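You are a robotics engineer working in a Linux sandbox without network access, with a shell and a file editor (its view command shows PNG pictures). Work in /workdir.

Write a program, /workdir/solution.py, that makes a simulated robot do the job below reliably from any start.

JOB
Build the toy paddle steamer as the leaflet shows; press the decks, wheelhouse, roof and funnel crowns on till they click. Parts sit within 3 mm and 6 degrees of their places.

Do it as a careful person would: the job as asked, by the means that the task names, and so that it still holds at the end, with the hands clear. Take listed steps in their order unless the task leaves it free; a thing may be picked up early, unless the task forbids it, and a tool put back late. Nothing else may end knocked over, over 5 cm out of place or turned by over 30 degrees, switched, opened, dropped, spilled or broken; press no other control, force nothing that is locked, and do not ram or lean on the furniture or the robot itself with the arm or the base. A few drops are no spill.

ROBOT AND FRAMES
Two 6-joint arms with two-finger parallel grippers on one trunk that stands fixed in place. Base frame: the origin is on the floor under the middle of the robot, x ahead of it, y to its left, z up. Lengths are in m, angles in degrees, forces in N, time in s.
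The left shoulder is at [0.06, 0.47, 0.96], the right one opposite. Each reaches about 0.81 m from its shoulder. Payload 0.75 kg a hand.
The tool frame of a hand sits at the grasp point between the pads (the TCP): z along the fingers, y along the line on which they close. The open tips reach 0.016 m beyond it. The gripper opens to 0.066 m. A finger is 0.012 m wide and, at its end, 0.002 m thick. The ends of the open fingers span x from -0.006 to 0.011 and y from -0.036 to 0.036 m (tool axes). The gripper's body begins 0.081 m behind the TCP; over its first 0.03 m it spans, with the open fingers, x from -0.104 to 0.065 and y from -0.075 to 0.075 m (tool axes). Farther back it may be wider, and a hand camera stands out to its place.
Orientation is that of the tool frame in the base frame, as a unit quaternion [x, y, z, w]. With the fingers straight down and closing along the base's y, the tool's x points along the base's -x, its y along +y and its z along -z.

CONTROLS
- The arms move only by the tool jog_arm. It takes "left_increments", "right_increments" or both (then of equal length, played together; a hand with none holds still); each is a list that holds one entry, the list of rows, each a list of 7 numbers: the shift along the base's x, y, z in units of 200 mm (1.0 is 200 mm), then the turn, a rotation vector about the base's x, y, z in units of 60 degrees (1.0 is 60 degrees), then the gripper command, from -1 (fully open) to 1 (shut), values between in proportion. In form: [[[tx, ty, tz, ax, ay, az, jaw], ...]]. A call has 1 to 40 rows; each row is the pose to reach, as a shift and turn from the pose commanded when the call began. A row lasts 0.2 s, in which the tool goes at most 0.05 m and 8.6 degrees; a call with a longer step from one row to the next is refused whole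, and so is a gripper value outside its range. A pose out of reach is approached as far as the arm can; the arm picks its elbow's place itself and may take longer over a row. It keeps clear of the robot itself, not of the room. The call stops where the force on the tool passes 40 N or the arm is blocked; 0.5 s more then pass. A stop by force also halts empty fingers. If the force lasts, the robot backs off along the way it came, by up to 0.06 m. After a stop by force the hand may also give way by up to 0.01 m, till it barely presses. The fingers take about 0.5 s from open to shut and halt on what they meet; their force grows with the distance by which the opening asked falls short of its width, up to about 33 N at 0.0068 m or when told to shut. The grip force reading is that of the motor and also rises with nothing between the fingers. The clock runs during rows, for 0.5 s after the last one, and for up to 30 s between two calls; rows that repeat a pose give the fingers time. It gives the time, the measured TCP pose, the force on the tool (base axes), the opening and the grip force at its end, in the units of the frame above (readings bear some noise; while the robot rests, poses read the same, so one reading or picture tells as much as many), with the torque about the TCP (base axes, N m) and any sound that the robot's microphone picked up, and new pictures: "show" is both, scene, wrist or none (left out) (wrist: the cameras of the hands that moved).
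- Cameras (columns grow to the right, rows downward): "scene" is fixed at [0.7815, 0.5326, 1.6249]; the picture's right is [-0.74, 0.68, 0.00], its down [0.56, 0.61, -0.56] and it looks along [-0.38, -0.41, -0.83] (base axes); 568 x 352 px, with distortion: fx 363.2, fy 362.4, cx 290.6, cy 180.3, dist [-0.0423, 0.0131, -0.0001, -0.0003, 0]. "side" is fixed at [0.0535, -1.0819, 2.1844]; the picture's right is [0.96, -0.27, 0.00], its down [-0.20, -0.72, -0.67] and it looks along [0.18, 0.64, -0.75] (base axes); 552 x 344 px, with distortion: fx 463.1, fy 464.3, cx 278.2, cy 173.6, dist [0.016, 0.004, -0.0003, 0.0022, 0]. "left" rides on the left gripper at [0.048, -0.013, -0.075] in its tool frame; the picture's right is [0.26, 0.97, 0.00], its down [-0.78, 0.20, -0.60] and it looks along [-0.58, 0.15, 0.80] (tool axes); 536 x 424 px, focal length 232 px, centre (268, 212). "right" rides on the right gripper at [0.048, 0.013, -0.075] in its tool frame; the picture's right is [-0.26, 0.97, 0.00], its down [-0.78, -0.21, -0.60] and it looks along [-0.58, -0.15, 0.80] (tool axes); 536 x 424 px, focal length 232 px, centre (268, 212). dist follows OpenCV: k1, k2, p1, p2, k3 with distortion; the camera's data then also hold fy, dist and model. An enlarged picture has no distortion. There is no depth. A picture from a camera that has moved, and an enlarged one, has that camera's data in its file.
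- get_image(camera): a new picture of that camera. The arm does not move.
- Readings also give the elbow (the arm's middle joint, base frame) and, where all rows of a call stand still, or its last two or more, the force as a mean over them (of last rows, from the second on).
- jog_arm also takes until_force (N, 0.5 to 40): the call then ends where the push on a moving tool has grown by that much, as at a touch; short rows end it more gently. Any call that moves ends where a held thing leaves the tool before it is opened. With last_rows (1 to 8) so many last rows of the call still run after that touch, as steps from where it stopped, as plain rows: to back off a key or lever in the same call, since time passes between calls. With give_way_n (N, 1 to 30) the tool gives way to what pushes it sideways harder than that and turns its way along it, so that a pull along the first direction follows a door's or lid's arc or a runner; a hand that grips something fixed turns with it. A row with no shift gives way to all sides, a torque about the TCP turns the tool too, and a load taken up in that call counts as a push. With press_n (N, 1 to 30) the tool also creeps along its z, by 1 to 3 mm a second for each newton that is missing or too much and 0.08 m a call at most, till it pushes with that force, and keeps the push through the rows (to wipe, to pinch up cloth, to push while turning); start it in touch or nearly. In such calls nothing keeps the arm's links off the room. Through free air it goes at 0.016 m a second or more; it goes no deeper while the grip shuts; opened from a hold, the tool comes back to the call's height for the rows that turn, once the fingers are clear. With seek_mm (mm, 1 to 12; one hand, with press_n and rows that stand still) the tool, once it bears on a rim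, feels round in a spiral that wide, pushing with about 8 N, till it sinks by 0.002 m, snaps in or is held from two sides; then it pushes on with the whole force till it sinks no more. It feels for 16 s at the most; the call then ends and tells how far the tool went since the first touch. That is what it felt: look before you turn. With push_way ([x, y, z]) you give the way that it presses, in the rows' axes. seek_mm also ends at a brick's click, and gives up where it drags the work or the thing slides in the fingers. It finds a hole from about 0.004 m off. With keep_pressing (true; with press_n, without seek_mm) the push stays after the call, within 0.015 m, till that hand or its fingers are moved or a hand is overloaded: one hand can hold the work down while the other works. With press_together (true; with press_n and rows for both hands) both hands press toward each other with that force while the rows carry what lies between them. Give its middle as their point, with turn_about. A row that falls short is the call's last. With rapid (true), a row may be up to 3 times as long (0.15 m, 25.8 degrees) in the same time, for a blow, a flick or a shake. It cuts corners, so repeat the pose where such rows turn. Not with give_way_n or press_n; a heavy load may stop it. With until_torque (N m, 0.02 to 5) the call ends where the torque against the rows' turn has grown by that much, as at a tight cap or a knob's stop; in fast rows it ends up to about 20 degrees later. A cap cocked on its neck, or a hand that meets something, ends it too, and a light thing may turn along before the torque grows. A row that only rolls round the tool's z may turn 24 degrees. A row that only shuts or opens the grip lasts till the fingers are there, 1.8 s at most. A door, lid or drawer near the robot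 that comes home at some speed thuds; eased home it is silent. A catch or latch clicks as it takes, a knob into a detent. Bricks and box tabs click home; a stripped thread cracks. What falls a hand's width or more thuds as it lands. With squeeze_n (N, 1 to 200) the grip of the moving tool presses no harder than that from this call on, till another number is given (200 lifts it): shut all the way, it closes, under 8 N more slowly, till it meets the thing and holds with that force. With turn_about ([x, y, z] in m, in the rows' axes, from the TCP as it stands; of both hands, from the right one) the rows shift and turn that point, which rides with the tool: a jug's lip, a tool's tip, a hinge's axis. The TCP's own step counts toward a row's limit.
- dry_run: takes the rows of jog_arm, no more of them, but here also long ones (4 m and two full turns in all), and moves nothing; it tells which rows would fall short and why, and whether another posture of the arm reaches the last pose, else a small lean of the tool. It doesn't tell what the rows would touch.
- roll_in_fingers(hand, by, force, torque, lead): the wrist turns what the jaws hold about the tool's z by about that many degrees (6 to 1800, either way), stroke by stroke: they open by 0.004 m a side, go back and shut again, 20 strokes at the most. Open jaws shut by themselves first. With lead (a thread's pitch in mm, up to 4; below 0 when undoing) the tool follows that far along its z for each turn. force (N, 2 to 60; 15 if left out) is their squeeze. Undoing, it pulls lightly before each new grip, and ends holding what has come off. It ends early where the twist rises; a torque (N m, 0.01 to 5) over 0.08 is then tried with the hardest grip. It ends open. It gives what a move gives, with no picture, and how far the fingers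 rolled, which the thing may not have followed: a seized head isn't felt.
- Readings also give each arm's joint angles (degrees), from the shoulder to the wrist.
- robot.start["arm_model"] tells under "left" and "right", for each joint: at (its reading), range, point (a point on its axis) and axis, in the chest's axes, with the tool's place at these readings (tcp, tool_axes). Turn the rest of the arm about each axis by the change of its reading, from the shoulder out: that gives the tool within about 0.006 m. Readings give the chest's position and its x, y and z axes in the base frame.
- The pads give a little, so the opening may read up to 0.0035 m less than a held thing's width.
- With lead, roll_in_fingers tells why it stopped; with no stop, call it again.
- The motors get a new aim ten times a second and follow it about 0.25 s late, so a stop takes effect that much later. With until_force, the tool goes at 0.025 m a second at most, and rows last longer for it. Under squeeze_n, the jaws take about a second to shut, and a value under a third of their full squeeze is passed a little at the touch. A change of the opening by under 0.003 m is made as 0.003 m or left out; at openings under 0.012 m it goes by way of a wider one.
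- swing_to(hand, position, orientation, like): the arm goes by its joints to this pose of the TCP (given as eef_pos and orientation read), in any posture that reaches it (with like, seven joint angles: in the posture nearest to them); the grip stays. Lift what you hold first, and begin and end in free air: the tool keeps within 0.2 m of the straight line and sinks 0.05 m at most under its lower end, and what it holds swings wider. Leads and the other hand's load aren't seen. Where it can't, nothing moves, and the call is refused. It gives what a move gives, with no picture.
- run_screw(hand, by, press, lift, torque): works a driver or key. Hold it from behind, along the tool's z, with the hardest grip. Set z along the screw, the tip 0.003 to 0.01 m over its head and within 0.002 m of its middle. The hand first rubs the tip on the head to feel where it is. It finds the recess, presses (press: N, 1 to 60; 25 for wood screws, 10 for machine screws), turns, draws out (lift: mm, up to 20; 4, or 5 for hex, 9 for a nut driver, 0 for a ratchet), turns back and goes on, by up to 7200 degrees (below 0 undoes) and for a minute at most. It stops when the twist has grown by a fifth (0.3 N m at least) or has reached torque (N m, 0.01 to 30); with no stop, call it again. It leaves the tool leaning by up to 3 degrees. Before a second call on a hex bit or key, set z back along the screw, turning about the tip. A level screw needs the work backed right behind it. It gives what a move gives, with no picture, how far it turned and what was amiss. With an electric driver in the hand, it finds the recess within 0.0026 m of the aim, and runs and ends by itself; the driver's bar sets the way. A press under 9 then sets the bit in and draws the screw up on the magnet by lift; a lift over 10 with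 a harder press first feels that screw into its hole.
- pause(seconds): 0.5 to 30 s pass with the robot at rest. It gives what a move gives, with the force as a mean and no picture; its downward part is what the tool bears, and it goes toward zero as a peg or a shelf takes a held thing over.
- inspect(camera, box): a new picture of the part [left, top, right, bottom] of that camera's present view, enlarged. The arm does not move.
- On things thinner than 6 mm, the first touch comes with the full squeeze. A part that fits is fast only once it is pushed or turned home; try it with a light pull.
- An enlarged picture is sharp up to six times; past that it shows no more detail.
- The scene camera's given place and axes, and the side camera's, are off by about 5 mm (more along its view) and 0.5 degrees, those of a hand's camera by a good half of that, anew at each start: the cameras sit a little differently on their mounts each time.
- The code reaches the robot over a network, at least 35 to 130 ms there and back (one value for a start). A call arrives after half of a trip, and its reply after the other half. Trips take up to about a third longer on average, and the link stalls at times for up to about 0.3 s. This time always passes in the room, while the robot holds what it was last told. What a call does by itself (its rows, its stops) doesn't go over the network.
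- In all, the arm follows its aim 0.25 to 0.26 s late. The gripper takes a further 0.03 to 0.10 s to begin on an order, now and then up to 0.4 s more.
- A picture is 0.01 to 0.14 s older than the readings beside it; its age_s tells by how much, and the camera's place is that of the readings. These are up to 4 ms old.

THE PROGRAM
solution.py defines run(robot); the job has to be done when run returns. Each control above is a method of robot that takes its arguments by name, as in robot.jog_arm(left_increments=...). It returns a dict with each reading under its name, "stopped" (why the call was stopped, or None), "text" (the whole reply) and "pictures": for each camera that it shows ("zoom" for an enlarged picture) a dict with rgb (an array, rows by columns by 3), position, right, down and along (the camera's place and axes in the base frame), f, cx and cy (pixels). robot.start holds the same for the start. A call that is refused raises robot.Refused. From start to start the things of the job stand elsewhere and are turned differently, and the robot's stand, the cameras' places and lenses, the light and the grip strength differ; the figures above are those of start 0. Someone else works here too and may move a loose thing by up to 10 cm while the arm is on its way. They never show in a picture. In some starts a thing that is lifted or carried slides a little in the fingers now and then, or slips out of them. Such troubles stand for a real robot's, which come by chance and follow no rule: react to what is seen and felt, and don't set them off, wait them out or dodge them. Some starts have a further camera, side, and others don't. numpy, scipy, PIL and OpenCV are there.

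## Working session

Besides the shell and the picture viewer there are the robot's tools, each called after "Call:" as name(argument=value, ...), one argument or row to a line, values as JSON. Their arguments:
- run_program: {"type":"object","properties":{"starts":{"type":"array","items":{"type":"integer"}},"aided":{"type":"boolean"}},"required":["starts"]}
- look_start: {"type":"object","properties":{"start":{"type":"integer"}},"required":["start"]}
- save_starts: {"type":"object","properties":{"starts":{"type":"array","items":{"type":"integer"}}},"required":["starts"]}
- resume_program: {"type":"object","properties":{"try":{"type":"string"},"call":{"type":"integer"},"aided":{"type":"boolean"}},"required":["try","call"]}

Start 0 reads:
t: 0.0
left_eef_pos: [0.3945, 0.2609, 1.0587]
left_orientation: [0.001, 1.0, 0.005, -0.009]
left_contact_force: [-0.6, 0.7, 1.2]
left_moment: [-0.02, 0.01, -0.04]
left_opening: 0.0659
left_grasp_force: 0.0
left_joint angles: [32.0, 7.6, 0.0, 80.7, 0.1, 93.0, 31.8]
left_elbow: [0.1439, 0.4179, 1.249]
right_eef_pos: [0.2796, -0.0705, 1.0539]
right_orientation: [-0.003, 1.0, -0.009, -0.004]
right_contact_force: [0.2, 0.1, 0.2]
right_moment: [0.01, -0.02, -0.01]
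right_opening: 0.0659
right_grasp_force: 0.0
right_joint angles: [61.2, 20.7, 0.0, 62.8, 0.0, 97.6, 60.9]
right_elbow: [0.138, -0.328, 1.22]
chest position: [-0.0, 0.0, 0.9601]
chest axes: [[1.0, -0.0001, 0.0], [0.0001, 1.0, 0.0], [0.0, 0.0, 1.0]]
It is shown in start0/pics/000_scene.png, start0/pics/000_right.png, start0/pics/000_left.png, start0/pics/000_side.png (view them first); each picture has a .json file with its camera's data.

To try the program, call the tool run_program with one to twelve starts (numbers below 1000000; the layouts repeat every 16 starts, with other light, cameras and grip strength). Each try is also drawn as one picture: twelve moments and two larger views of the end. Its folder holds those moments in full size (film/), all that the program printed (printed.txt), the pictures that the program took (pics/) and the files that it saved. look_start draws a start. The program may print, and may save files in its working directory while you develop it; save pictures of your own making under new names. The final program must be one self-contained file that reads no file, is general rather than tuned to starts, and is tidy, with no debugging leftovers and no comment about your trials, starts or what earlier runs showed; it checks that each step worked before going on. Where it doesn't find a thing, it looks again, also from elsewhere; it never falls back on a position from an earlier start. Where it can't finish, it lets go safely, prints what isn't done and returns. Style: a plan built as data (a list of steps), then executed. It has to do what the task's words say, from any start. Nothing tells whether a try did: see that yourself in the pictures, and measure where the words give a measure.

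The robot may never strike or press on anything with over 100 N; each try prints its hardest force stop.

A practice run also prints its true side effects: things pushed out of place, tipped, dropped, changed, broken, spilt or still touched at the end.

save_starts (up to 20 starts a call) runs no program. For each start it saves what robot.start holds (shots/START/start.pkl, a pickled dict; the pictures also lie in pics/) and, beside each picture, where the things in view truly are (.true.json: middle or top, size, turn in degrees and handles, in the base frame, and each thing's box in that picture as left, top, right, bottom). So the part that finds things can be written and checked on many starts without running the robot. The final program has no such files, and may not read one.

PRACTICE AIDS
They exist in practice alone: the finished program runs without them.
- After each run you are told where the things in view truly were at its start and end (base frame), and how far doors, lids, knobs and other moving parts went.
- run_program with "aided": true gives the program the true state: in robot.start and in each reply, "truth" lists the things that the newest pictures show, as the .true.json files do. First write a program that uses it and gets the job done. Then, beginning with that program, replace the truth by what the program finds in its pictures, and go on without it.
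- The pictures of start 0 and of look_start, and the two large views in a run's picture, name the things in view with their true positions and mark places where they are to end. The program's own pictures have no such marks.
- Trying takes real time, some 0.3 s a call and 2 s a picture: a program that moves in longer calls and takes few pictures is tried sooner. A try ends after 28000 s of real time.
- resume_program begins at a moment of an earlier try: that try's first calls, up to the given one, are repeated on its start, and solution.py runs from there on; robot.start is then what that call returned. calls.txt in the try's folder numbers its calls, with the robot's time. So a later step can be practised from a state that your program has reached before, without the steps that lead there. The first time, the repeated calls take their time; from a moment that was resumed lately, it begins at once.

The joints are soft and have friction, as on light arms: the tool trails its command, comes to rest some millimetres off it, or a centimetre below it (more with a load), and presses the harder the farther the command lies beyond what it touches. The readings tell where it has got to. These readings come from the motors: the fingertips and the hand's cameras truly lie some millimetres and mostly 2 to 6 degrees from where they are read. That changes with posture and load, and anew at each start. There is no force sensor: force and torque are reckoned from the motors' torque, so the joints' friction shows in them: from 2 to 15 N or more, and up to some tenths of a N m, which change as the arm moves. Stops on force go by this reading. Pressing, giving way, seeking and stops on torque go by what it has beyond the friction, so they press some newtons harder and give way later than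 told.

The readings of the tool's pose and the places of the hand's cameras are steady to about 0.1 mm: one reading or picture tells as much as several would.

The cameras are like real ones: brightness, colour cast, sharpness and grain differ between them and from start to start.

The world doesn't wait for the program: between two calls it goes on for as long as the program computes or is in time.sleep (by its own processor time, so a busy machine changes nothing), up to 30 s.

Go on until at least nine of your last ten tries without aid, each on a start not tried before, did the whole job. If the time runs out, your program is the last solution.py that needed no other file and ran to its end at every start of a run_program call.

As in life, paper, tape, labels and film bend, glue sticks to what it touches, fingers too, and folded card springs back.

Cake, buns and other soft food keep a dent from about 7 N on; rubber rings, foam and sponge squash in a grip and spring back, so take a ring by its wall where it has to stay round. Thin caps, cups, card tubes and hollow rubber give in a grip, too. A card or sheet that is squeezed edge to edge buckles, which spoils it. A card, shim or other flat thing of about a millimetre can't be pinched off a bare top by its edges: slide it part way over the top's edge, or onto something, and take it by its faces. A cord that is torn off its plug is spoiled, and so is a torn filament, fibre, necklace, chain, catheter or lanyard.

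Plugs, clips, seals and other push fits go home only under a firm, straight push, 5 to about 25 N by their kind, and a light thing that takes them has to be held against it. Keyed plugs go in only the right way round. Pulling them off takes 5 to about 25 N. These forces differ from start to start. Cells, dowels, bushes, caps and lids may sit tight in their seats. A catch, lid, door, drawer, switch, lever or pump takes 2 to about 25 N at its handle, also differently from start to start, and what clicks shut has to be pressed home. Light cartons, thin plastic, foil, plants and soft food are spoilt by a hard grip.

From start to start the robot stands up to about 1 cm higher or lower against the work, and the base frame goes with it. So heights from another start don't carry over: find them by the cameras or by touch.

```bash
cd /workdir; ls -laR . | head -50; cat start0/pics/*.json; nproc; free -g; python3 -c "import cv2, scipy, numpy; print(cv2.__version__, scipy.__version__, numpy.__version__)"; pip list 2>/dev/null
```

```text
.:
total 16
drwxr-xr-x  4 agent agent 4096 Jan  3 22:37 .
drwxr-xr-x 22 root  root  4096 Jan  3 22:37 ..
drwxr-xr-x  2 agent agent 4096 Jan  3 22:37 pics
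drwxr-xr-x  3 agent agent 4096 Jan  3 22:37 start0

./pics:
total 8
drwxr-xr-x 2 agent agent 4096 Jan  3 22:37 .
drwxr-xr-x 4 agent agent 4096 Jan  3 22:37 ..

./start0:
total 12
drwxr-xr-x 3 agent agent 4096 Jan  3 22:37 .
drwxr-xr-x 4 agent agent 4096 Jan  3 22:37 ..
drwxr-xr-x 2 agent agent 4096 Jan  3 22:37 pics

./start0/pics:
total 1400
drwxr-xr-x 2 agent agent   4096 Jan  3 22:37 .
drwxr-xr-x 3 agent agent   4096 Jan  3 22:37 ..
-rw-r--r-- 1 agent agent    196 Jan  1  1970 000_left.json
-rw-r--r-- 1 agent agent 411792 Jan  1  1970 000_left.png
-rw-r--r-- 1 agent agent    198 Jan  1  1970 000_right.json
-rw-r--r-- 1 agent agent 305810 Jan  1  1970 000_right.png
-rw-r--r-- 1 agent agent    278 Jan  1  1970 000_scene.json
-rw-r--r-- 1 agent agent 349152 Jan  1  1970 000_scene.png
-rw-r--r-- 1 agent agent    274 Jan  1  1970 000_side.json
-rw-r--r-- 1 agent agent 332604 Jan  1  1970 000_side.png
{"position": [0.3488, 0.2479, 1.1334], "right": [-0.2521, 0.9675, 0.015], "down": [0.7868, 0.196, 0.5852], "along": [0.5632, 0.1594, -0.8108], "f": 231.5, "cx": 268.0, "cy": 212.0, "age_s": 0.042}{"position": [0.2327, -0.056, 1.1276], "right": [0.2529, 0.9674, -0.018], "down": [0.7806, -0.193, 0.5946], "along": [0.5715, -0.1644, -0.8039], "f": 231.5, "cx": 268.0, "cy": 212.0, "age_s": 0.031}{"position": [0.7815, 0.5326, 1.6249], "right": [-0.7365, 0.6765, 0.0], "down": [0.5597, 0.6093, -0.5617], "along": [-0.3799, -0.4137, -0.8274], "f": 363.2, "cx": 290.6, "cy": 180.3, "fy": 362.4, "dist": [-0.0423, 0.0131, -0.0001, -0.0003, 0], "model": "radial", "age_s": 0.078}{"position": [0.0535, -1.0819, 2.1844], "right": [0.9625, -0.2711, 0.0], "down": [-0.2025, -0.7188, -0.665], "along": [0.1803, 0.6401, -0.7468], "f": 463.1, "cx": 278.2, "cy": 173.6, "fy": 464.3, "dist": [0.016, 0.004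, -0.0003, 0.0022, 0], "model": "radial", "age_s": 0.067}2
               total        used        free      shared  buff/cache   available
Mem:               3           0           3           0           0           3
Swap:              0           0           0
4.12.0 1.16.1 2.3.5
```

View /workdir/start0/pics/000_scene.png

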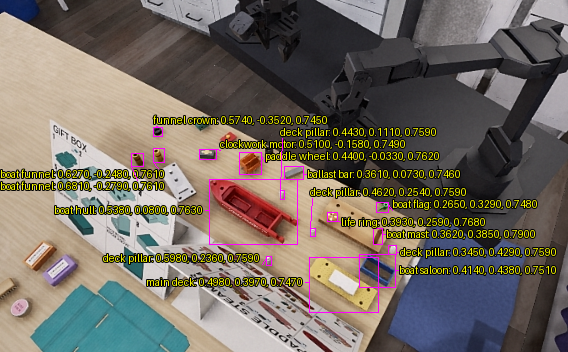

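View /workdir/start0/pics/000_right.png

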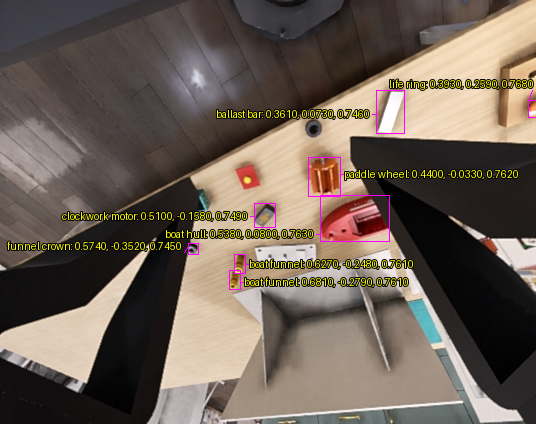

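View /workdir/start0/pics/000_left.png

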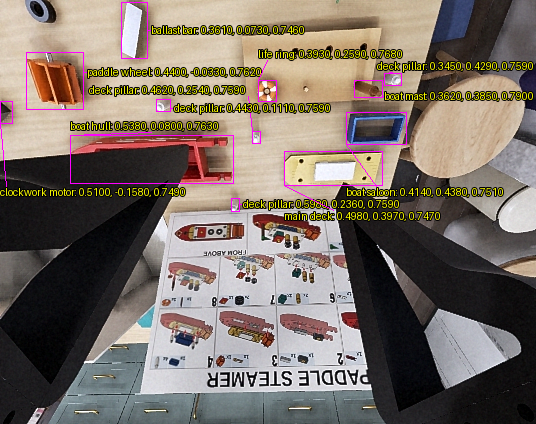

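View /workdir/start0/pics/000_side.png

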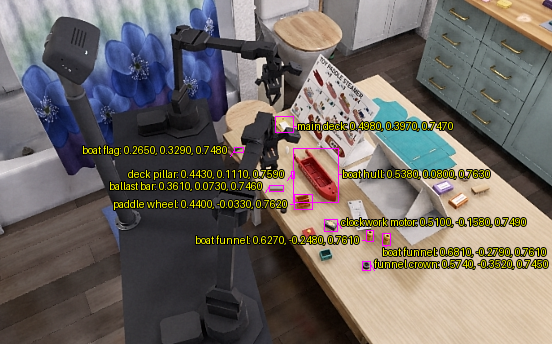

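Call:
save_starts(
  starts=[0,1,2,3,4,5,6,7,8,9,10,11,12,13,14,15],
)

```text
shots/0: start.pkl, pics/000_scene.true.json, pics/000_right.true.json, pics/000_left.true.json, pics/000_side.true.json
shots/1: start.pkl, pics/000_scene.true.json, pics/000_right.true.json, pics/000_left.true.json, pics/000_side.true.json
shots/2: start.pkl, pics/000_scene.true.json, pics/000_right.true.json, pics/000_left.true.json, pics/000_side.true.json
shots/3: start.pkl, pics/000_scene.true.json, pics/000_right.true.json, pics/000_left.true.json, pics/000_side.true.json
shots/4: start.pkl, pics/000_scene.true.json, pics/000_right.true.json, pics/000_left.true.json, pics/000_side.true.json
shots/5: start.pkl, pics/000_scene.true.json, pics/000_right.true.json, pics/000_left.true.json, pics/000_side.true.json
shots/6: start.pkl, pics/000_scene.true.json, pics/000_right.true.json, pics/000_left.true.json, pics/000_side.true.json
shots/7: start.pkl, pics/000_scene.true.json, pics/000_right.true.json, pics/000_left.true.json, pics/000_side.true.json
shots/8: start.pkl, pics/000_scene.true.json, pics/000_right.true.json, pics/000_left.true.json, pics/000_side.true.json
shots/9: start.pkl, pics/000_scene.true.json, pics/000_right.true.json, pics/000_left.true.json, pics/000_side.true.json
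shots/10: start.pkl, pics/000_scene.true.json, pics/000_right.true.json, pics/000_left.true.json, pics/000_side.true.json
shots/11: start.pkl, pics/000_scene.true.json, pics/000_right.true.json, pics/000_left.true.json, pics/000_side.true.json
shots/12: start.pkl, pics/000_scene.true.json, pics/000_right.true.json, pics/000_left.true.json, pics/000_side.true.json
shots/13: start.pkl, pics/000_scene.true.json, pics/000_right.true.json, pics/000_left.true.json, pics/000_side.true.json
shots/14: start.pkl, pics/000_scene.true.json, pics/000_right.true.json, pics/000_left.true.json, pics/000_side.true.json
shots/15: start.pkl, pics/000_scene.true.json, pics/000_right.true.json, pics/000_left.true.json, pics/000_side.true.json
```

```bash
cd /workdir; cat > lst.py <<'E'
import json,glob,sys,collections
for s in range(16):
    seen={}
    for f in glob.glob(f'shots/{s}/pics/*.true.json'):
        j=json.load(open(f))
        for t in j['things']:
            seen[(t['name'],tuple(t['centre']))]=t
        ex=[k for k in j if k not in('time_s','things')]
        if ex: print(ex)
    print('---',s,len(seen))
    for k,t in sorted(seen.items()):
        print('  ',t['name'],t['centre'],t['size'],t['yaw'],t['tilt'],t['foot_top_z'],{a:b for a,b in t.items() if a not in('name','centre','size','yaw','tilt','foot_top_z','box')} or '')
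E
python3 lst.py | head -130
```

```text
--- 0 16
   ballast bar [0.361, 0.073, 0.746] [0.056, 0.018, 0.014] -16.0 0 [0.739, 0.753] 
   boat flag [0.265, 0.329, 0.748] [0.038, 0.012, 0.018] 170.0 0 [0.739, 0.757] 
   boat funnel [0.627, -0.248, 0.761] [0.018, 0.019, 0.044] 98.0 0 [0.739, 0.783] 
   boat funnel [0.681, -0.279, 0.761] [0.018, 0.019, 0.044] 62.0 0 [0.739, 0.783] 
   boat hull [0.538, 0.08, 0.763] [0.28, 0.072, 0.048] -77.0 0 [0.739, 0.787] 
   boat mast [0.362, 0.385, 0.79] [0.012, 0.012, 0.094] -76.0 0 [0.743, 0.837] 
   boat saloon [0.414, 0.438, 0.751] [0.076, 0.04, 0.026] 103.0 0 [0.739, 0.764] 
   clockwork motor [0.51, -0.158, 0.749] [0.044, 0.022, 0.02] -48.0 0 [0.739, 0.759] 
   deck pillar [0.345, 0.429, 0.759] [0.012, 0.012, 0.04] 120.0 0 [0.739, 0.779] 
   deck pillar [0.443, 0.111, 0.759] [0.012, 0.012, 0.04] -154.0 0 [0.739, 0.779] 
   deck pillar [0.462, 0.254, 0.759] [0.012, 0.012, 0.04] 57.0 0 [0.739, 0.779] 
   deck pillar [0.598, 0.236, 0.759] [0.012, 0.012, 0.04] 9.0 0 [0.739, 0.779] 
   funnel crown [0.574, -0.352, 0.745] [0.025, 0.026, 0.013] -2.0 0 [0.739, 0.752] 
   life ring [0.393, 0.259, 0.768] [0.025, 0.026, 0.008] -76.0 0 [0.764, 0.772] 
   main deck [0.498, 0.397, 0.747] [0.168, 0.058, 0.017] -77.0 0 [0.739, 0.756] 
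   paddle wheel [0.44, -0.033, 0.762] [0.047, 0.047, 0.07] -90.0 90 [0.739, 0.786] 
--- 1 16
   ballast bar [0.374, -0.049, 0.75] [0.056, 0.018, 0.014] -48.0 0 [0.743, 0.757] 
   boat flag [0.611, 0.2, 0.76] [0.038, 0.012, 0.018] 121.0 0 [0.751, 0.769] 
   boat funnel [0.324, -0.476, 0.765] [0.018, 0.019, 0.044] 19.0 0 [0.743, 0.787] 
   boat funnel [0.552, -0.094, 0.765] [0.018, 0.019, 0.044] -173.0 0 [0.743, 0.787] 
   boat hull [0.476, -0.125, 0.767] [0.28, 0.072, 0.048] -100.0 0 [0.743, 0.791] 
   boat mast [0.442, 0.245, 0.794] [0.012, 0.012, 0.094] -100.0 0 [0.747, 0.841] 
   boat saloon [0.505, 0.191, 0.756] [0.076, 0.04, 0.026] -104.0 0 [0.743, 0.768] 
   clockwork motor [0.318, 0.03, 0.753] [0.044, 0.022, 0.02] 87.0 0 [0.743, 0.763] 
   deck pillar [0.351, -0.051, 0.763] [0.012, 0.012, 0.04] -43.0 0 [0.743, 0.783] 
   deck pillar [0.356, 0.303, 0.763] [0.012, 0.012, 0.04] -118.0 0 [0.743, 0.783] 
   deck pillar [0.371, 0.055, 0.763] [0.012, 0.012, 0.04] -163.0 0 [0.743, 0.783] 
   deck pillar [0.536, 0.265, 0.763] [0.012, 0.012, 0.04] -122.0 0 [0.743, 0.783] 
   funnel crown [0.221, -0.464, 0.749] [0.025, 0.026, 0.013] -136.0 0 [0.743, 0.756] 
   life ring [0.421, 0.117, 0.772] [0.025, 0.026, 0.008] -100.0 0 [0.768, 0.776] 
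   main deck [0.566, 0.148, 0.751] [0.168, 0.058, 0.017] -100.0 0 [0.743, 0.76] 
   paddle wheel [0.369, -0.126, 0.766] [0.047, 0.047, 0.07] -79.0 90 [0.743, 0.79] 
--- 2 16
   ballast bar [0.375, 0.019, 0.749] [0.056, 0.018, 0.014] -12.0 0 [0.742, 0.756] 
   boat flag [0.511, 0.296, 0.762] [0.038, 0.012, 0.018] 91.0 10 [0.75, 0.774] 
   boat funnel [0.372, -0.268, 0.764] [0.018, 0.019, 0.044] 180.0 0 [0.742, 0.786] 
   boat funnel [0.397, -0.157, 0.764] [0.018, 0.019, 0.044] -133.0 0 [0.742, 0.786] 
   boat hull [0.529, -0.032, 0.766] [0.28, 0.072, 0.048] -96.0 0 [0.742, 0.79] 
   boat mast [0.343, 0.326, 0.793] [0.012, 0.012, 0.094] -83.0 0 [0.746, 0.84] 
   boat saloon [0.436, 0.202, 0.754] [0.076, 0.04, 0.026] -88.0 0 [0.742, 0.767] 
   clockwork motor [0.37, 0.13, 0.752] [0.044, 0.022, 0.02] -159.0 0 [0.742, 0.762] 
   deck pillar [0.246, 0.324, 0.762] [0.012, 0.012, 0.04] -16.0 0 [0.742, 0.782] 
   deck pillar [0.283, 0.054, 0.762] [0.012, 0.012, 0.04] 145.0 0 [0.742, 0.782] 
   deck pillar [0.386, 0.042, 0.762] [0.012, 0.012, 0.04] -80.0 0 [0.742, 0.782] 
   deck pillar [0.507, 0.136, 0.762] [0.012, 0.012, 0.04] 114.0 0 [0.742, 0.782] 
   funnel crown [0.594, -0.445, 0.748] [0.025, 0.026, 0.013] 138.0 0 [0.742, 0.755] 
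   life ring [0.358, 0.197, 0.771] [0.025, 0.026, 0.008] -83.0 0 [0.767, 0.775] 
   main deck [0.521, 0.253, 0.75] [0.168, 0.058, 0.017] -78.0 0 [0.742, 0.759] 
   paddle wheel [0.406, -0.094, 0.765] [0.047, 0.047, 0.07] -95.0 90 [0.742, 0.789] 
--- 3 16
   ballast bar [0.37, -0.213, 0.751] [0.056, 0.018, 0.014] -28.0 0 [0.744, 0.758] 
   boat flag [0.584, 0.034, 0.753] [0.038, 0.012, 0.018] -158.0 0 [0.744, 0.762] 
   boat funnel [0.361, -0.032, 0.766] [0.018, 0.019, 0.044] 154.0 0 [0.744, 0.788] 
   boat funnel [0.408, -0.16, 0.766] [0.018, 0.019, 0.044] 12.0 0 [0.744, 0.788] 
   boat hull [0.499, -0.125, 0.768] [0.28, 0.072, 0.048] -102.0 0 [0.744, 0.792] 
   boat mast [0.472, 0.257, 0.795] [0.012, 0.012, 0.094] -108.0 0 [0.748, 0.842] 
   boat saloon [0.521, 0.154, 0.757] [0.076, 0.04, 0.026] 81.0 0 [0.744, 0.769] 
   clockwork motor [0.352, -0.321, 0.754] [0.044, 0.022, 0.02] -143.0 0 [0.744, 0.764] 
   deck pillar [0.303, -0.05, 0.764] [0.012, 0.012, 0.04] 124.0 0 [0.744, 0.784] 
   deck pillar [0.375, 0.064, 0.764] [0.012, 0.012, 0.04] -162.0 0 [0.744, 0.784] 
   deck pillar [0.42, 0.053, 0.764] [0.012, 0.012, 0.04] 65.0 0 [0.744, 0.784] 
   deck pillar [0.539, 0.031, 0.764] [0.012, 0.012, 0.04] -23.0 0 [0.744, 0.784] 
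   funnel crown [0.43, -0.383, 0.75] [0.025, 0.026, 0.013] 64.0 0 [0.744, 0.757] 
   life ring [0.432, 0.133, 0.773] [0.025, 0.026, 0.008] -108.0 0 [0.769, 0.777] 
   main deck [0.603, 0.149, 0.752] [0.168, 0.058, 0.017] -94.0 0 [0.744, 0.761] 
   paddle wheel [0.415, -0.093, 0.767] [0.047, 0.047, 0.07] -101.0 90 [0.744, 0.791] 
--- 4 16
   ballast bar [0.417, 0.06, 0.75] [0.056, 0.018, 0.014] -124.0 0 [0.743, 0.757] 
   boat flag [0.705, 0.172, 0.749] [0.038, 0.012, 0.018] 93.0 54 [0.734, 0.765] 
   boat funnel [0.534, -0.287, 0.765] [0.018, 0.019, 0.044] 77.0 0 [0.743, 0.787] 
   boat funnel [0.589, -0.278, 0.765] [0.018, 0.019, 0.044] 164.0 0 [0.743, 0.787] 
   boat hull [0.567, -0.097, 0.767] [0.28, 0.072, 0.048] -100.0 0 [0.743, 0.791] 
   boat mast [0.556, 0.232, 0.794] [0.012, 0.012, 0.094] -94.0 0 [0.747, 0.841] 
   boat saloon [0.479, 0.309, 0.756] [0.076, 0.04, 0.026] 172.0 0 [0.743, 0.768] 
   clockwork motor [0.42, 0.255, 0.753] [0.044, 0.022, 0.02] -32.0 0 [0.743, 0.763] 
   deck pillar [0.394, 0.173, 0.763] [0.012, 0.012, 0.04] 171.0 0 [0.743, 0.783] 
   deck pillar [0.427, 0.001, 0.763] [0.012, 0.012, 0.04] 26.0 0 [0.743, 0.783] 
   deck pillar [0.455, -0.043, 0.763] [0.012, 0.012, 0.04] -110.0 0 [0.743, 0.783] 
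   deck pillar [0.508, 0.048, 0.763] [0.012, 0.012, 0.04] -148.0 0 [0.743, 0.783] 
   funnel crown [0.354, -0.438, 0.749] [0.025, 0.026, 0.013] -143.0 0 [0.743, 0.756] 
   life ring [0.548, 0.102, 0.772] [0.025, 0.026, 0.008] -94.0 0 [0.768, 0.776] 
   main deck [0.641, 0.147, 0.751] [0.168, 0.058, 0.017] -99.0 0 [0.743, 0.76] 
   paddle wheel [0.425, -0.098, 0.766] [0.047, 0.047, 0.07] -98.0 90 [0.743, 0.79] 
--- 5 16
   ballast bar [0.559, -0.207, 0.74] [0.056, 0.018, 0.014] 66.0 0 [0.733, 0.747] 
   boat flag [0.568, 0.108, 0.742] [0.038, 0.012, 0.018] -33.0 0 [0.733, 0.751] 
   boat funnel [0.376, -0.329, 0.755] [0.018, 0.019, 0.044] 169.0 0 [0.733, 0.777] 
   boat funnel [0.424, -0.434, 0.755] [0.018, 0.019, 0.044] 131.0 0 [0.733, 0.777] 
   boat hull [0.507, -0.119, 0.757] [0.28, 0.072, 0.048] -104.0 0 [0.733, 0.781] 
   boat mast [0.475, 0.25, 0.784] [0.012, 0.012, 0.094] -101.0 0 [0.737, 0.831] 
   boat saloon [0.35, 0.051, 0.746] [0.076, 0.04, 0.026] -101.0 0 [0.733, 0.758] 
   clockwork motor [0.445, -0.292, 0.743] [0.044, 0.022, 0.02] 110.0 0 [0.733, 0.753] 
   deck pillar [0.354, 0.143, 0.753] [0.012, 0.012, 0.04] -180.0 0 [0.733, 0.773] 
   deck pillar [0.43, 0.033, 0.753] [0.012, 0.012, 0.04] 108.0 0 [0.733, 0.773] 
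   deck pillar [0.458, -0.081, 0.753] [0.012, 0.012, 0.04] 75.0 0 [0.733, 0.773] 
   deck pillar [0.521, 0.121, 0.753] [0.012, 0.012, 0.04] -75.0 0 [0.733, 0.773] 
   funnel crown [0.284, -0.219, 0.739] [0.025, 0.026, 0.013] 25.0 0 [0.733, 0.746] 
   life ring [0.45, 0.123, 0.762] [0.025, 0.026, 0.008] -101.0 0 [0.758, 0.766] 
   main deck [0.615, 0.176, 0.741] [0.168, 0.058, 0.017] 92.0 0 [0.733, 0.75] 
   paddle wheel [0.387, -0.139, 0.756] [0.047, 0.047, 0.07] -77.0 90 [0.733, 0.78] 
--- 6 16
   ballast bar [0.343, 0.03, 0.741] [0.056, 0.018, 0.014] -1.0 0 [0.734, 0.748] 
   boat flag [0.553, 0.276, 0.76] [0.038, 0.012, 0.018] -7.0 0 [0.751, 0.769] 
   boat funnel [0.281, -0.218, 0.756] [0.018, 0.019, 0.044] -68.0 0 [0.734, 0.778] 
   boat funnel [0.337, -0.351, 0.756] [0.018, 0.019, 0.044] -38.0 0 [0.734, 0.778] 
   boat hull [0.505, -0.033, 0.758] [0.28, 0.072, 0.048] -93.0 0 [0.734, 0.782] 
   boat mast [0.395, 0.282, 0.785] [0.012, 0.012, 0.094] -103.0 0 [0.738, 0.832] 
   boat saloon [0.48, 0.217, 0.747] [0.076, 0.04, 0.026] -84.0 0 [0.734, 0.76] 
   clockwork motor [0.411, 0.085, 0.744] [0.044, 0.022, 0.02] 177.0 0 [0.734, 0.754] 
   deck pillar [0.309, 0.094, 0.754] [0.012, 0.012, 0.04] -60.0 0 [0.734, 0.774] 
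   deck pillar [0.349, 0.008, 0.754] [0.012, 0.012, 0.04] 13.0 0 [0.734, 0.774] 
   deck pillar [0.442, 0.121, 0.754] [0.012, 0.012, 0.04] -71.0 0 [0.734, 0.774] 
   deck pillar [0.586, 0.125, 0.754] [0.012, 0.012, 0.04] 124.0 0 [0.734, 0.774] 
   funnel crown [0.432, 0.027, 0.741] [0.025, 0.026, 0.013] -63.0 0 [0.734, 0.747] 
   life ring [0.366, 0.155, 0.763] [0.025, 0.026, 0.008] -103.0 0 [0.759, 0.767] 
   main deck [0.573, 0.289, 0.743] [0.168, 0.058, 0.017] -97.0 0 [0.734, 0.751] 
   paddle wheel [0.371, -0.048, 0.758] [0.047, 0.047, 0.07] -93.0 90 [0.734, 0.781] 
--- 7 16
   ballast bar [0.54, 0.149, 0.741] [0.056, 0.018, 0.014] 88.0 0 [0.734, 0.748] 
   boat flag [0.294, 0.368, 0.743] [0.038, 0.012, 0.018] 72.0 0 [0.734, 0.752] 
   boat funnel [0.364, 0.045, 0.756] [0.018, 0.019, 0.044] 171.0 0 [0.734, 0.778] 
   boat funnel [0.555, 0.006, 0.756] [0.018, 0.019, 0.044] 166.0 0 [0.734, 0.778] 
   boat hull [0.467, 0.041, 0.758] [0.28, 0.072, 0.048] -91.0 0 [0.734, 0.782] 
   boat mast [0.372, 0.383, 0.785] [0.012, 0.012, 0.094] -90.0 0 [0.738, 0.832] 
   boat saloon [0.442, 0.327, 0.747] [0.076, 0.04, 0.026] -88.0 0 [0.734, 0.76] 
   clockwork motor [0.31, 0.111, 0.744] [0.044, 0.022, 0.02] -151.0 0 [0.734, 0.754] 
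   deck pillar [0.256, 0.369, 0.754] [0.012, 0.012, 0.04] 18.0 0 [0.734, 0.774] 
   deck pillar [0.395, 0.156, 0.754] [0.012, 0.012, 0.04] -79.0 0 [0.734, 0.774] 
```

```bash
cd /workdir; mkdir -p v; cat > mont.py <<'E'
import sys,cv2,numpy as np
def mont(ims,cols,out,scale=1,labels=None):
    ims=[cv2.imread(i) if isinstance(i,str) else i for i in ims]
    if scale!=1: ims=[cv2.resize(i,None,fx=scale,fy=scale,interpolation=cv2.INTER_AREA if scale<1 else cv2.INTER_CUBIC) for i in ims]
    h=max(i.shape[0] for i in ims);w=max(i.shape[1] for i in ims)
    rows=(len(ims)+cols-1)//cols
    M=np.zeros((rows*h,cols*w,3),np.uint8)
    for k,i in enumerate(ims):
        if i.ndim==2: i=cv2.cvtColor(i,cv2.COLOR_GRAY2BGR)
        M[k//cols*h:k//cols*h+i.shape[0],k%cols*w:k%cols*w+i.shape[1]]=i
        if labels: cv2.putText(M,str(labels[k]),(k%cols*w+3,k//cols*h+14),0,0.5,(0,255,255),1,cv2.LINE_AA)
    cv2.imwrite(out,M)
if __name__=='__main__':
    mont(sys.argv[4:],int(sys.argv[2]),sys.argv[1],float(sys.argv[3]),[a.split('/')[-1][:-4] for a in sys.argv[4:]])
E
python3 mont.py v/a.png 3 1 shots/{0,1,2,3,4,5,6,7,8}/pics/000_scene.png;python3 mont.py v/b.png 3 1 shots/{9,10,11,12,13,14,15}/pics/000_scene.png
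```

```text
(no output)
```

View /workdir/v/a.png

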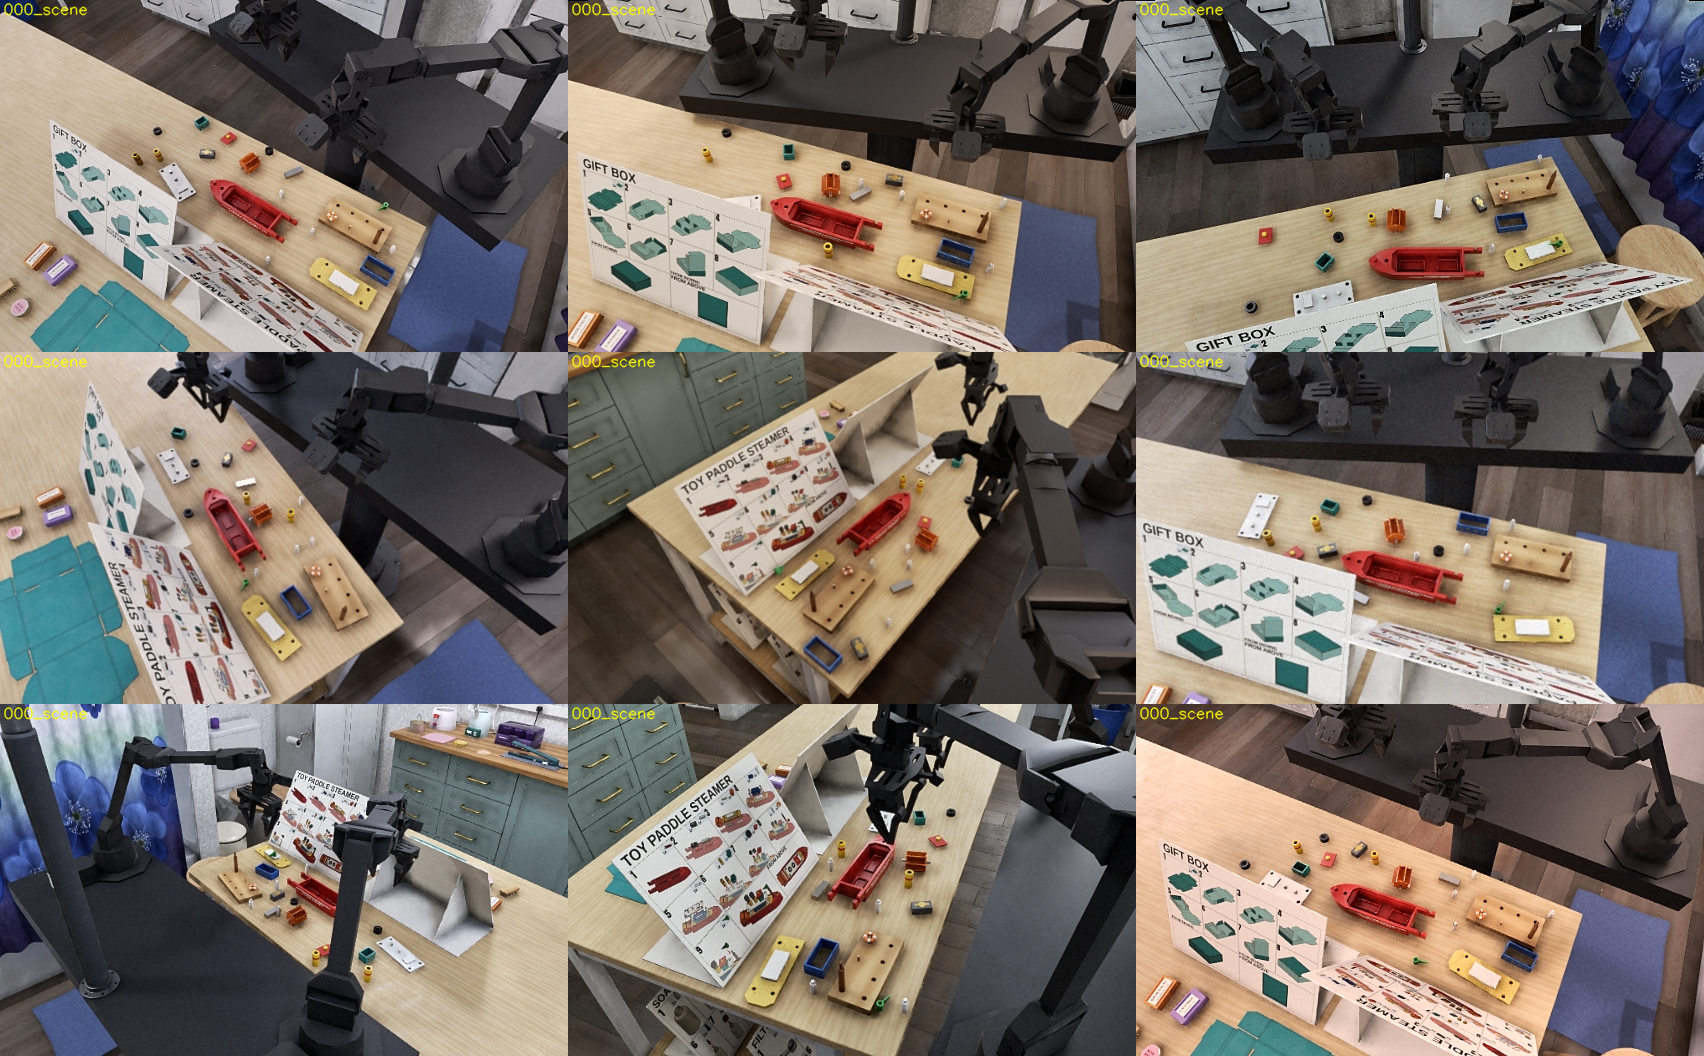

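View /workdir/v/b.png

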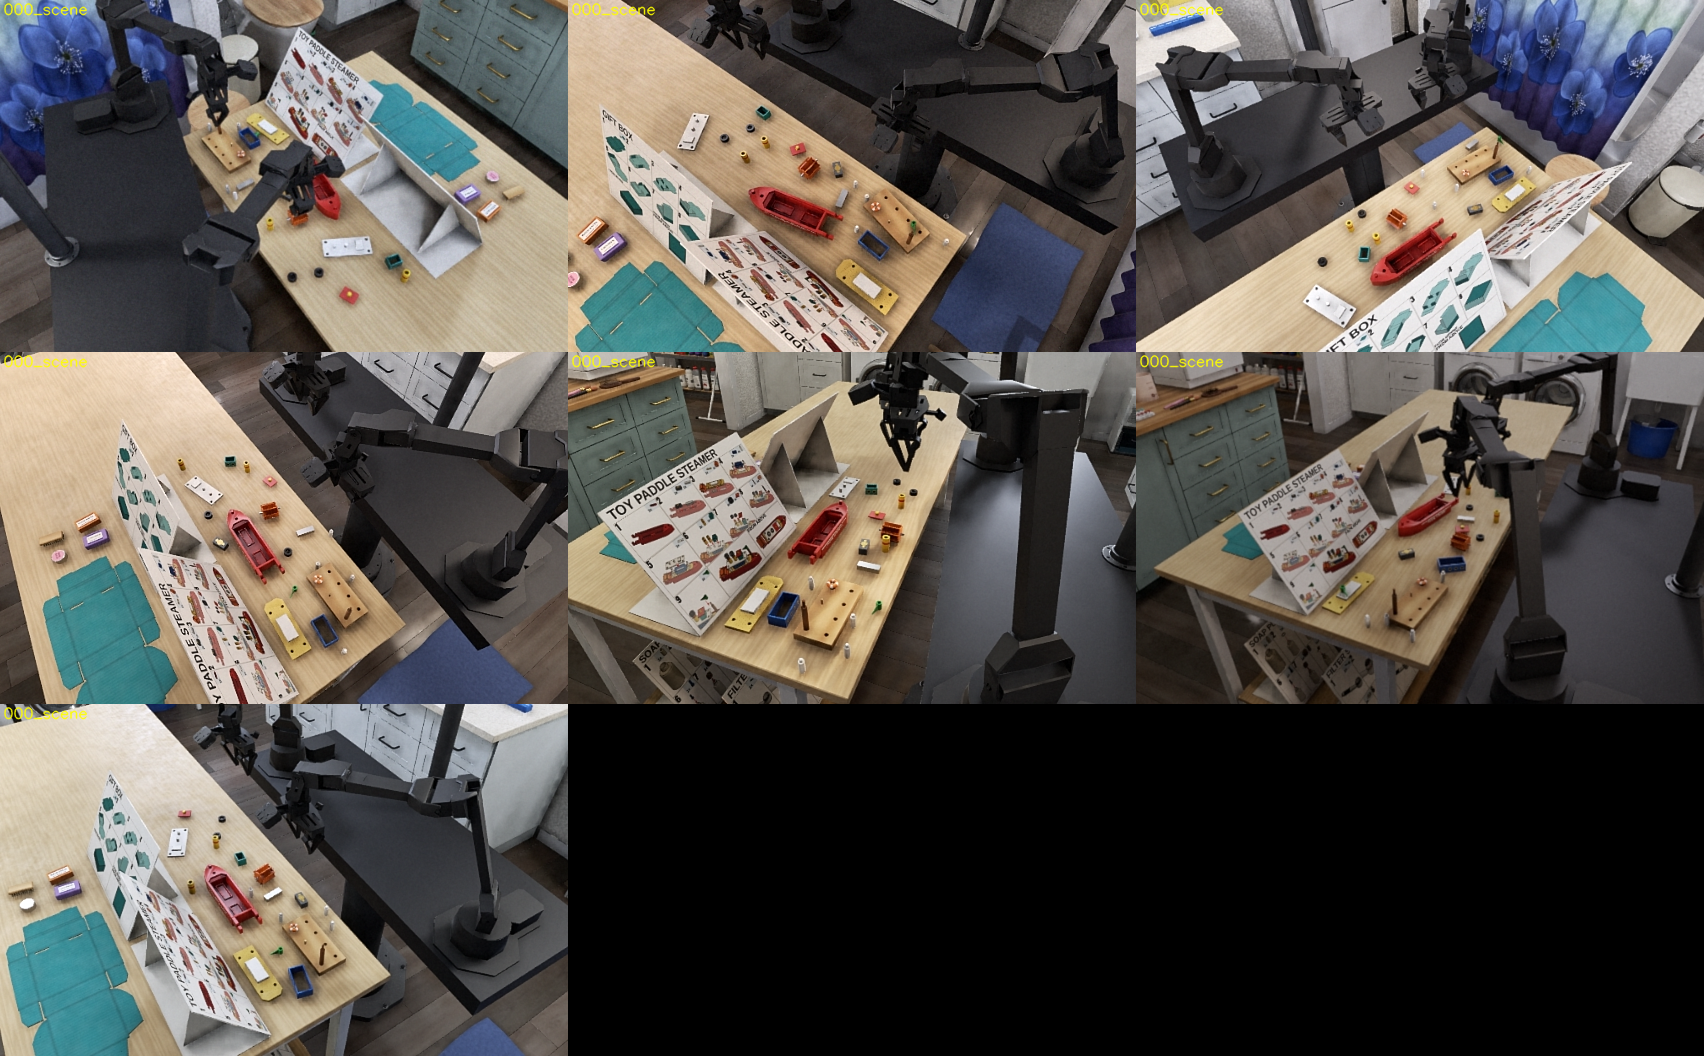

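```bash
cd /workdir; cat > solution.py <<'E'
import numpy as np, cv2, time
def run(robot):
    k=0
    def sv(r,n):
        for c,p in r['pictures'].items():
            cv2.imwrite(f'{n}_{c}.png',p['rgb'][:,:,::-1]); print(n,c,p['rgb'].shape,{a:b for a,b in p.items() if a!='rgb'})
    rows=[[0,0.05*i/5/0.2,0.05*i/5/0.2,0,-20/60*i/5,0,-1] for i in range(1,6)]
    t=time.time()
    r=robot.jog_arm(left_increments=[rows],show='wrist'); print(r['text']); sv(r,'a'); print(time.time()-t)
    print({k:v for k,v in r.items() if k not in('pictures','text')})
    r=robot.inspect(camera='scene',box=[30,40,230,290]); sv(r,'b'); print(r['text']); print(time.time()-t)
    r=robot.inspect(camera='left',box=[130,100,400,320]); sv(r,'c'); print(time.time()-t)
    print(dir(robot))
E
```

```text
(no output)
```

Call:
run_program(
  starts=[7],
  aided=true,
)

```text
start 7: the program ran to its end; ended at 2 s after 3 calls; force stops 0; side effects: none; picture: runs/002_start7/film.png
truly, at the start (base frame, m): boat hull middle [0.467, 0.041, 0.758], turned -91.0 degrees; ballast bar middle [0.54, 0.149, 0.741], turned 88.0 degrees; clockwork motor middle [0.31, 0.111, 0.744], turned -151.0 degrees; paddle wheel middle [0.37, -0.023, 0.758], turned -74.0 degrees; deck pillar middle [0.421, 0.4, 0.754], turned -17.0 degrees; deck pillar middle [0.395, 0.156, 0.754], turned -79.0 degrees; deck pillar middle [0.256, 0.369, 0.754], turned 18.0 degrees; deck pillar middle [0.554, 0.069, 0.754], turned 136.0 degrees; boat funnel middle [0.364, 0.045, 0.756], turned 171.0 degrees; boat funnel middle [0.555, 0.006, 0.756], turned 166.0 degrees; boat saloon middle [0.442, 0.327, 0.747], turned -88.0 degrees; boat mast middle [0.372, 0.383, 0.785], turned -90.0 degrees;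 boat flag middle [0.294, 0.368, 0.743], turned 72.0 degrees; life ring middle [0.373, 0.253, 0.763], turned -90.0 degrees; main deck middle [0.514, 0.385, 0.743], turned 98.0 degrees; funnel crown middle [0.553, -0.429, 0.741], turned -112.0 degrees
truly, at the end (base frame, m): boat hull middle [0.467, 0.041, 0.758], turned -91.0 degrees; ballast bar middle [0.54, 0.149, 0.741], turned 88.0 degrees; clockwork motor middle [0.31, 0.111, 0.744], turned -151.0 degrees; paddle wheel middle [0.37, -0.023, 0.758], turned -74.0 degrees; deck pillar middle [0.421, 0.4, 0.754], turned -17.0 degrees; deck pillar middle [0.395, 0.156, 0.754], turned -79.0 degrees; deck pillar middle [0.256, 0.369, 0.754], turned 18.0 degrees; deck pillar middle [0.554, 0.069, 0.754], turned 136.0 degrees; boat funnel middle [0.364, 0.045, 0.756], turned 171.0 degrees; boat funnel middle [0.555, 0.006, 0.756], turned 166.0 degrees; boat saloon middle [0.442, 0.327, 0.747], turned -88.0 degrees; boat mast middle [0.372, 0.383, 0.785], turned -90.0 degrees; boat flag middle [0.294, 0.368, 0.743], turned 72.0 degrees; life ring middle [0.373, 0.253, 0.763], turned -90.0 degrees; main deck middle [0.514, 0.385, 0.743], turned 98.0 degrees; funnel crown middle [0.553, -0.429, 0.741], turned -112.0 degrees
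me': 'deck pillar', 'centre': [0.256, 0.369, 0.754], 'size': [0.012, 0.012, 0.04], 'yaw': 18.0, 'tilt': 0, 'foot_top_z': [0.734, 0.774]}, {'name': 'deck pillar', 'centre': [0.554, 0.069, 0.754], 'size': [0.012, 0.012, 0.04], 'yaw': 136.0, 'tilt': 0, 'foot_top_z': [0.734, 0.774]}, {'name': 'boat funnel', 'centre': [0.364, 0.045, 0.756], 'size': [0.018, 0.019, 0.044], 'yaw': 171.0, 'tilt': 0, 'foot_top_z': [0.734, 0.778]}, {'name': 'boat funnel', 'centre': [0.555, 0.006, 0.756], 'size': [0.018, 0.019, 0.044], 'yaw': 166.0, 'tilt': 0, 'foot_top_z': [0.734, 0.778]}, {'name': 'boat saloon', 'centre': [0.442, 0.327, 0.747], 'size': [0.076, 0.04, 0.026], 'yaw': -88.0, 'tilt': 0, 'foot_top_z': [0.734, 0.76]}, {'name': 'boat mast', 'centre': [0.372, 0.383, 0.785], 'size': [0.012, 0.012, 0.094], 'yaw': -90.0, 'tilt': 0, 'foot_top_z': [0.738, 0.832]}, {'name': 'boat flag', 'centre': [0.294, 0.368, 0.743], 'size': [0.038, 0.012, 0.018], 'yaw': 72.0, 'tilt': 0, 'foot_top_z': [0.734, 0.752]}, {'name': 'life ring', 'centre': [0.373, 0.253, 0.763], 'size': [0.025, 0.026, 0.008], 'yaw': -90.0, 'tilt': 0, 'foot_top_z': [0.759, 0.767]}, {'name': 'main deck', 'centre': [0.514, 0.385, 0.743], 'size': [0.168, 0.058, 0.017], 'yaw': 98.0, 'tilt': 0, 'foot_top_z': [0.734, 0.751]}, {'name': 'funnel crown', 'centre': [0.553, -0.429, 0.741], 'size': [0.025, 0.026, 0.013], 'yaw': -112.0, 'tilt': 0, 'foot_top_z': [0.734, 0.747]}]}
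b zoom (351, 568, 3) {'position': array([0.1386, 0.824 , 1.442 ]), 'right': array([-0.9126, -0.4089,  0.    ]), 'down': array([-0.2706,  0.604 , -0.7496]), 'along': array([ 0.3065, -0.6841, -0.6619]), 'f': 631.3, 'cx': 412.6, 'cy': 196.9, 'age_s': 0.125}
1.38 times; it has an f, cx and cy of its own
1.9835379123687744
c zoom (424, 536, 3) {'position': array([0.2653, 0.2935, 1.1524]), 'right': array([-0.2389,  0.9684, -0.0714]), 'down': array([0.5438, 0.1943, 0.8164]), 'along': array([ 0.8045,  0.1561, -0.5731]), 'f': 446.2, 'cx': 273.8, 'cy': 215.9, 'age_s': 0.103}
2.382828950881958
['Refused', '__class__', '__copy__', '__deepcopy__', '__delattr__', '__dict__', '__dir__', '__doc__', '__eq__', '__firstlineno__', '__format__', '__ge__', '__getattr__', '__getattribute__', '__getstate__', '__gt__', '__hash__', '__init__', '__init_subclass__', '__le__', '__lt__', '__module__', '__ne__', '__new__', '__reduce__', '__reduce_ex__', '__repr__', '__setattr__', '__sizeof__', '__static_attributes__', '__str__', '__subclasshook__', '__weakref__', '_answer', '_n', 'start']
```

```bash
cd /workdir; ls -R runs/002_start7 | head -40; cut -c1-900 runs/002_start7/printed.txt; cat runs/002_start7/calls.txt | cut -c1-300
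```

```text
runs/002_start7:
a_left.png
b_zoom.png
c_zoom.png
calls.txt
film
film.png
pics
printed.txt
solution.py

runs/002_start7/film:
00_0s.png
01_0s.png
02_0s.png
03_0s.png
04_0s.png
05_0s.png
06_2s.png
07_2s.png
08_2s.png
09_2s.png
10_2s.png
11_2s.png

runs/002_start7/pics:
000_left.json
000_left.png
000_right.json
000_right.png
000_scene.json
000_scene.png
000_side.json
000_side.png
001_left.json
001_left.png
002_zoom.json
002_zoom.png
003_zoom.json
003_zoom.png
t: 1.6
left_eef_pos: [0.3339, 0.3059, 1.0974]
left_orientation: [0.003, 0.987, 0.006, 0.163]
left_contact_force: [1.9, -2.0, 1.8]
left_moment: [0.01, 0.01, 0.01]
left_opening: 0.066
left_grasp_force: 0.1
left_joint angles: [38.4, -17.1, 0.0, 102.8, -12.1, 80.1, 38.6]
left_elbow: [0.0352, 0.4902, 1.2637]
right_eef_pos: [0.3501, -0.0287, 1.0038]
right_orientation: [-0.004, 1.0, -0.01, -0.006]
right_contact_force: [1.8, 1.8, 0.7]
right_moment: [-0.04, -0.02, 0.01]
right_opening: 0.066
right_grasp_force: 0.1
right_joint angles: [56.7, 39.5, 0.0, 40.9, 0.0, 100.9, 56.1]
right_elbow: [0.19, -0.272, 1.1541]
left joints allow a turn about the tool's z of: [210.0, -130.0]
chest position: [0.0001, 0.0002, 0.9601]
chest axes: [[1.0, 0.0, 0.0], [0.0, 1.0, 0.0], [0.0, 0.0, 1.0]]
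a left (424, 536, 3) {'position': array([0.2653, 0.293 , 1.1523]), 'right': array([-0.2393,  0.9684, -0.071 ]), 'down': array([0.5457, 0.1946, 0.8151]), 'along': array([ 0.8032,  0.1563, -0.575 ]), 'f': 231.5, 'cx': 268.0, 'cy': 212.0, 'age_s': 0.11}
1.4402039051055908
{'stopped': None, 't': 1.6, 'left_eef_pos': [0.3339, 0.3059, 1.0974], 'left_orientation': [0.003, 0.987, 0.006, 0.163], 'left_contact_force': [1.9, -2.0, 1.8], 'left_moment': [0.01, 0.01, 0.01], 'left_opening': 0.066, 'left_grasp_force': 0.1, 'left_joint angles': [38.4, -17.1, 0.0, 102.8, -12.1, 80.1, 38.6], 'left_elbow': [0.0352, 0.4902, 1.2637], 'right_eef_pos': [0.3501, -0.0287, 1.0038], 'right_orientation': [-0.004, 1.0, -0.01, -0.006], 'right_contact_force': [1.8, 1.8, 0.7], 'right_moment': [-0.04, -0.02, 0.01], 'right_opening': 0.066, 'right_grasp_force': 0.1, 'right_joint angles': [56.7, 39.5, 0.0, 40.9, 0.0, 100.9, 56.1], 'right_elbow': [0.19, -0.272, 1.1541], "left joints allow a turn about the tool's z of": [210.0, -130.0], 'chest position': [0.0001, 0.0002, 0.9601], 'chest axes': [[1.0, 0.0, 0.0], [0.0, 1.0, 0.0], [0.0, 0.0, 1.0]], 'truth': [{'name': 'boat hull', 'centre': [0.
b zoom (351, 568, 3) {'position': array([0.1386, 0.824 , 1.442 ]), 'right': array([-0.9126, -0.4089,  0.    ]), 'down': array([-0.2706,  0.604 , -0.7496]), 'along': array([ 0.3065, -0.6841, -0.6619]), 'f': 631.3, 'cx': 412.6, 'cy': 196.9, 'age_s': 0.125}
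1.38 times; it has an f, cx and cy of its own
1.9835379123687744
c zoom (424, 536, 3) {'position': array([0.2653, 0.2935, 1.1524]), 'right': array([-0.2389,  0.9684, -0.0714]), 'down': array([0.5438, 0.1943, 0.8164]), 'along': array([ 0.8045,  0.1561, -0.5731]), 'f': 446.2, 'cx': 273.8, 'cy': 215.9, 'age_s': 0.103}
2.382828950881958
['Refused', '__class__', '__copy__', '__deepcopy__', '__delattr__', '__dict__', '__dir__', '__doc__', '__eq__', '__firstlineno__', '__format__', '__ge__', '__getattr__', '__getattribute__', '__getstate__', '__gt__', '__hash__', '__init__', '__init_subclass__', '__le__', '__lt__', '__module__', '__ne__', '__new__', '__reduce__', '__reduce_ex__', '__repr__', '__setattr__', '__sizeof__', '__static_attributes__', '__str__', '__subclasshook__', '__weakref__', '_answer', '_n', 'start']
1 1.6 s jog_arm
2 1.6 s inspect
3 1.7 s inspect
```

View /workdir/runs/002_start7/film.png

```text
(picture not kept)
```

View /workdir/runs/002_start7/a_left.png

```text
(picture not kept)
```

```bash
cd /workdir; cat > solution.py <<'E'
import numpy as np, cv2, time, os
def run(robot):
    print(os.getcwd(), os.cpu_count())
    n=8
    rows=[[0.03*i/n/0.2,0.03*i/n/0.2,0.0*i/n/0.2,0,-55/60*i/n,0,-1] for i in range(1,n+1)]
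    r=robot.jog_arm(left_increments=[rows],show='wrist')
    robot.pause(seconds=1)
    robot.get_image(camera='left')
    t=time.time()
    for y in range(0,210,70):
        for x in range(110,380,88):
            r=robot.inspect(camera='left',box=[x,y,x+90,y+71])
    print(time.time()-t, r['text'])
E
```

```text
(no output)
```

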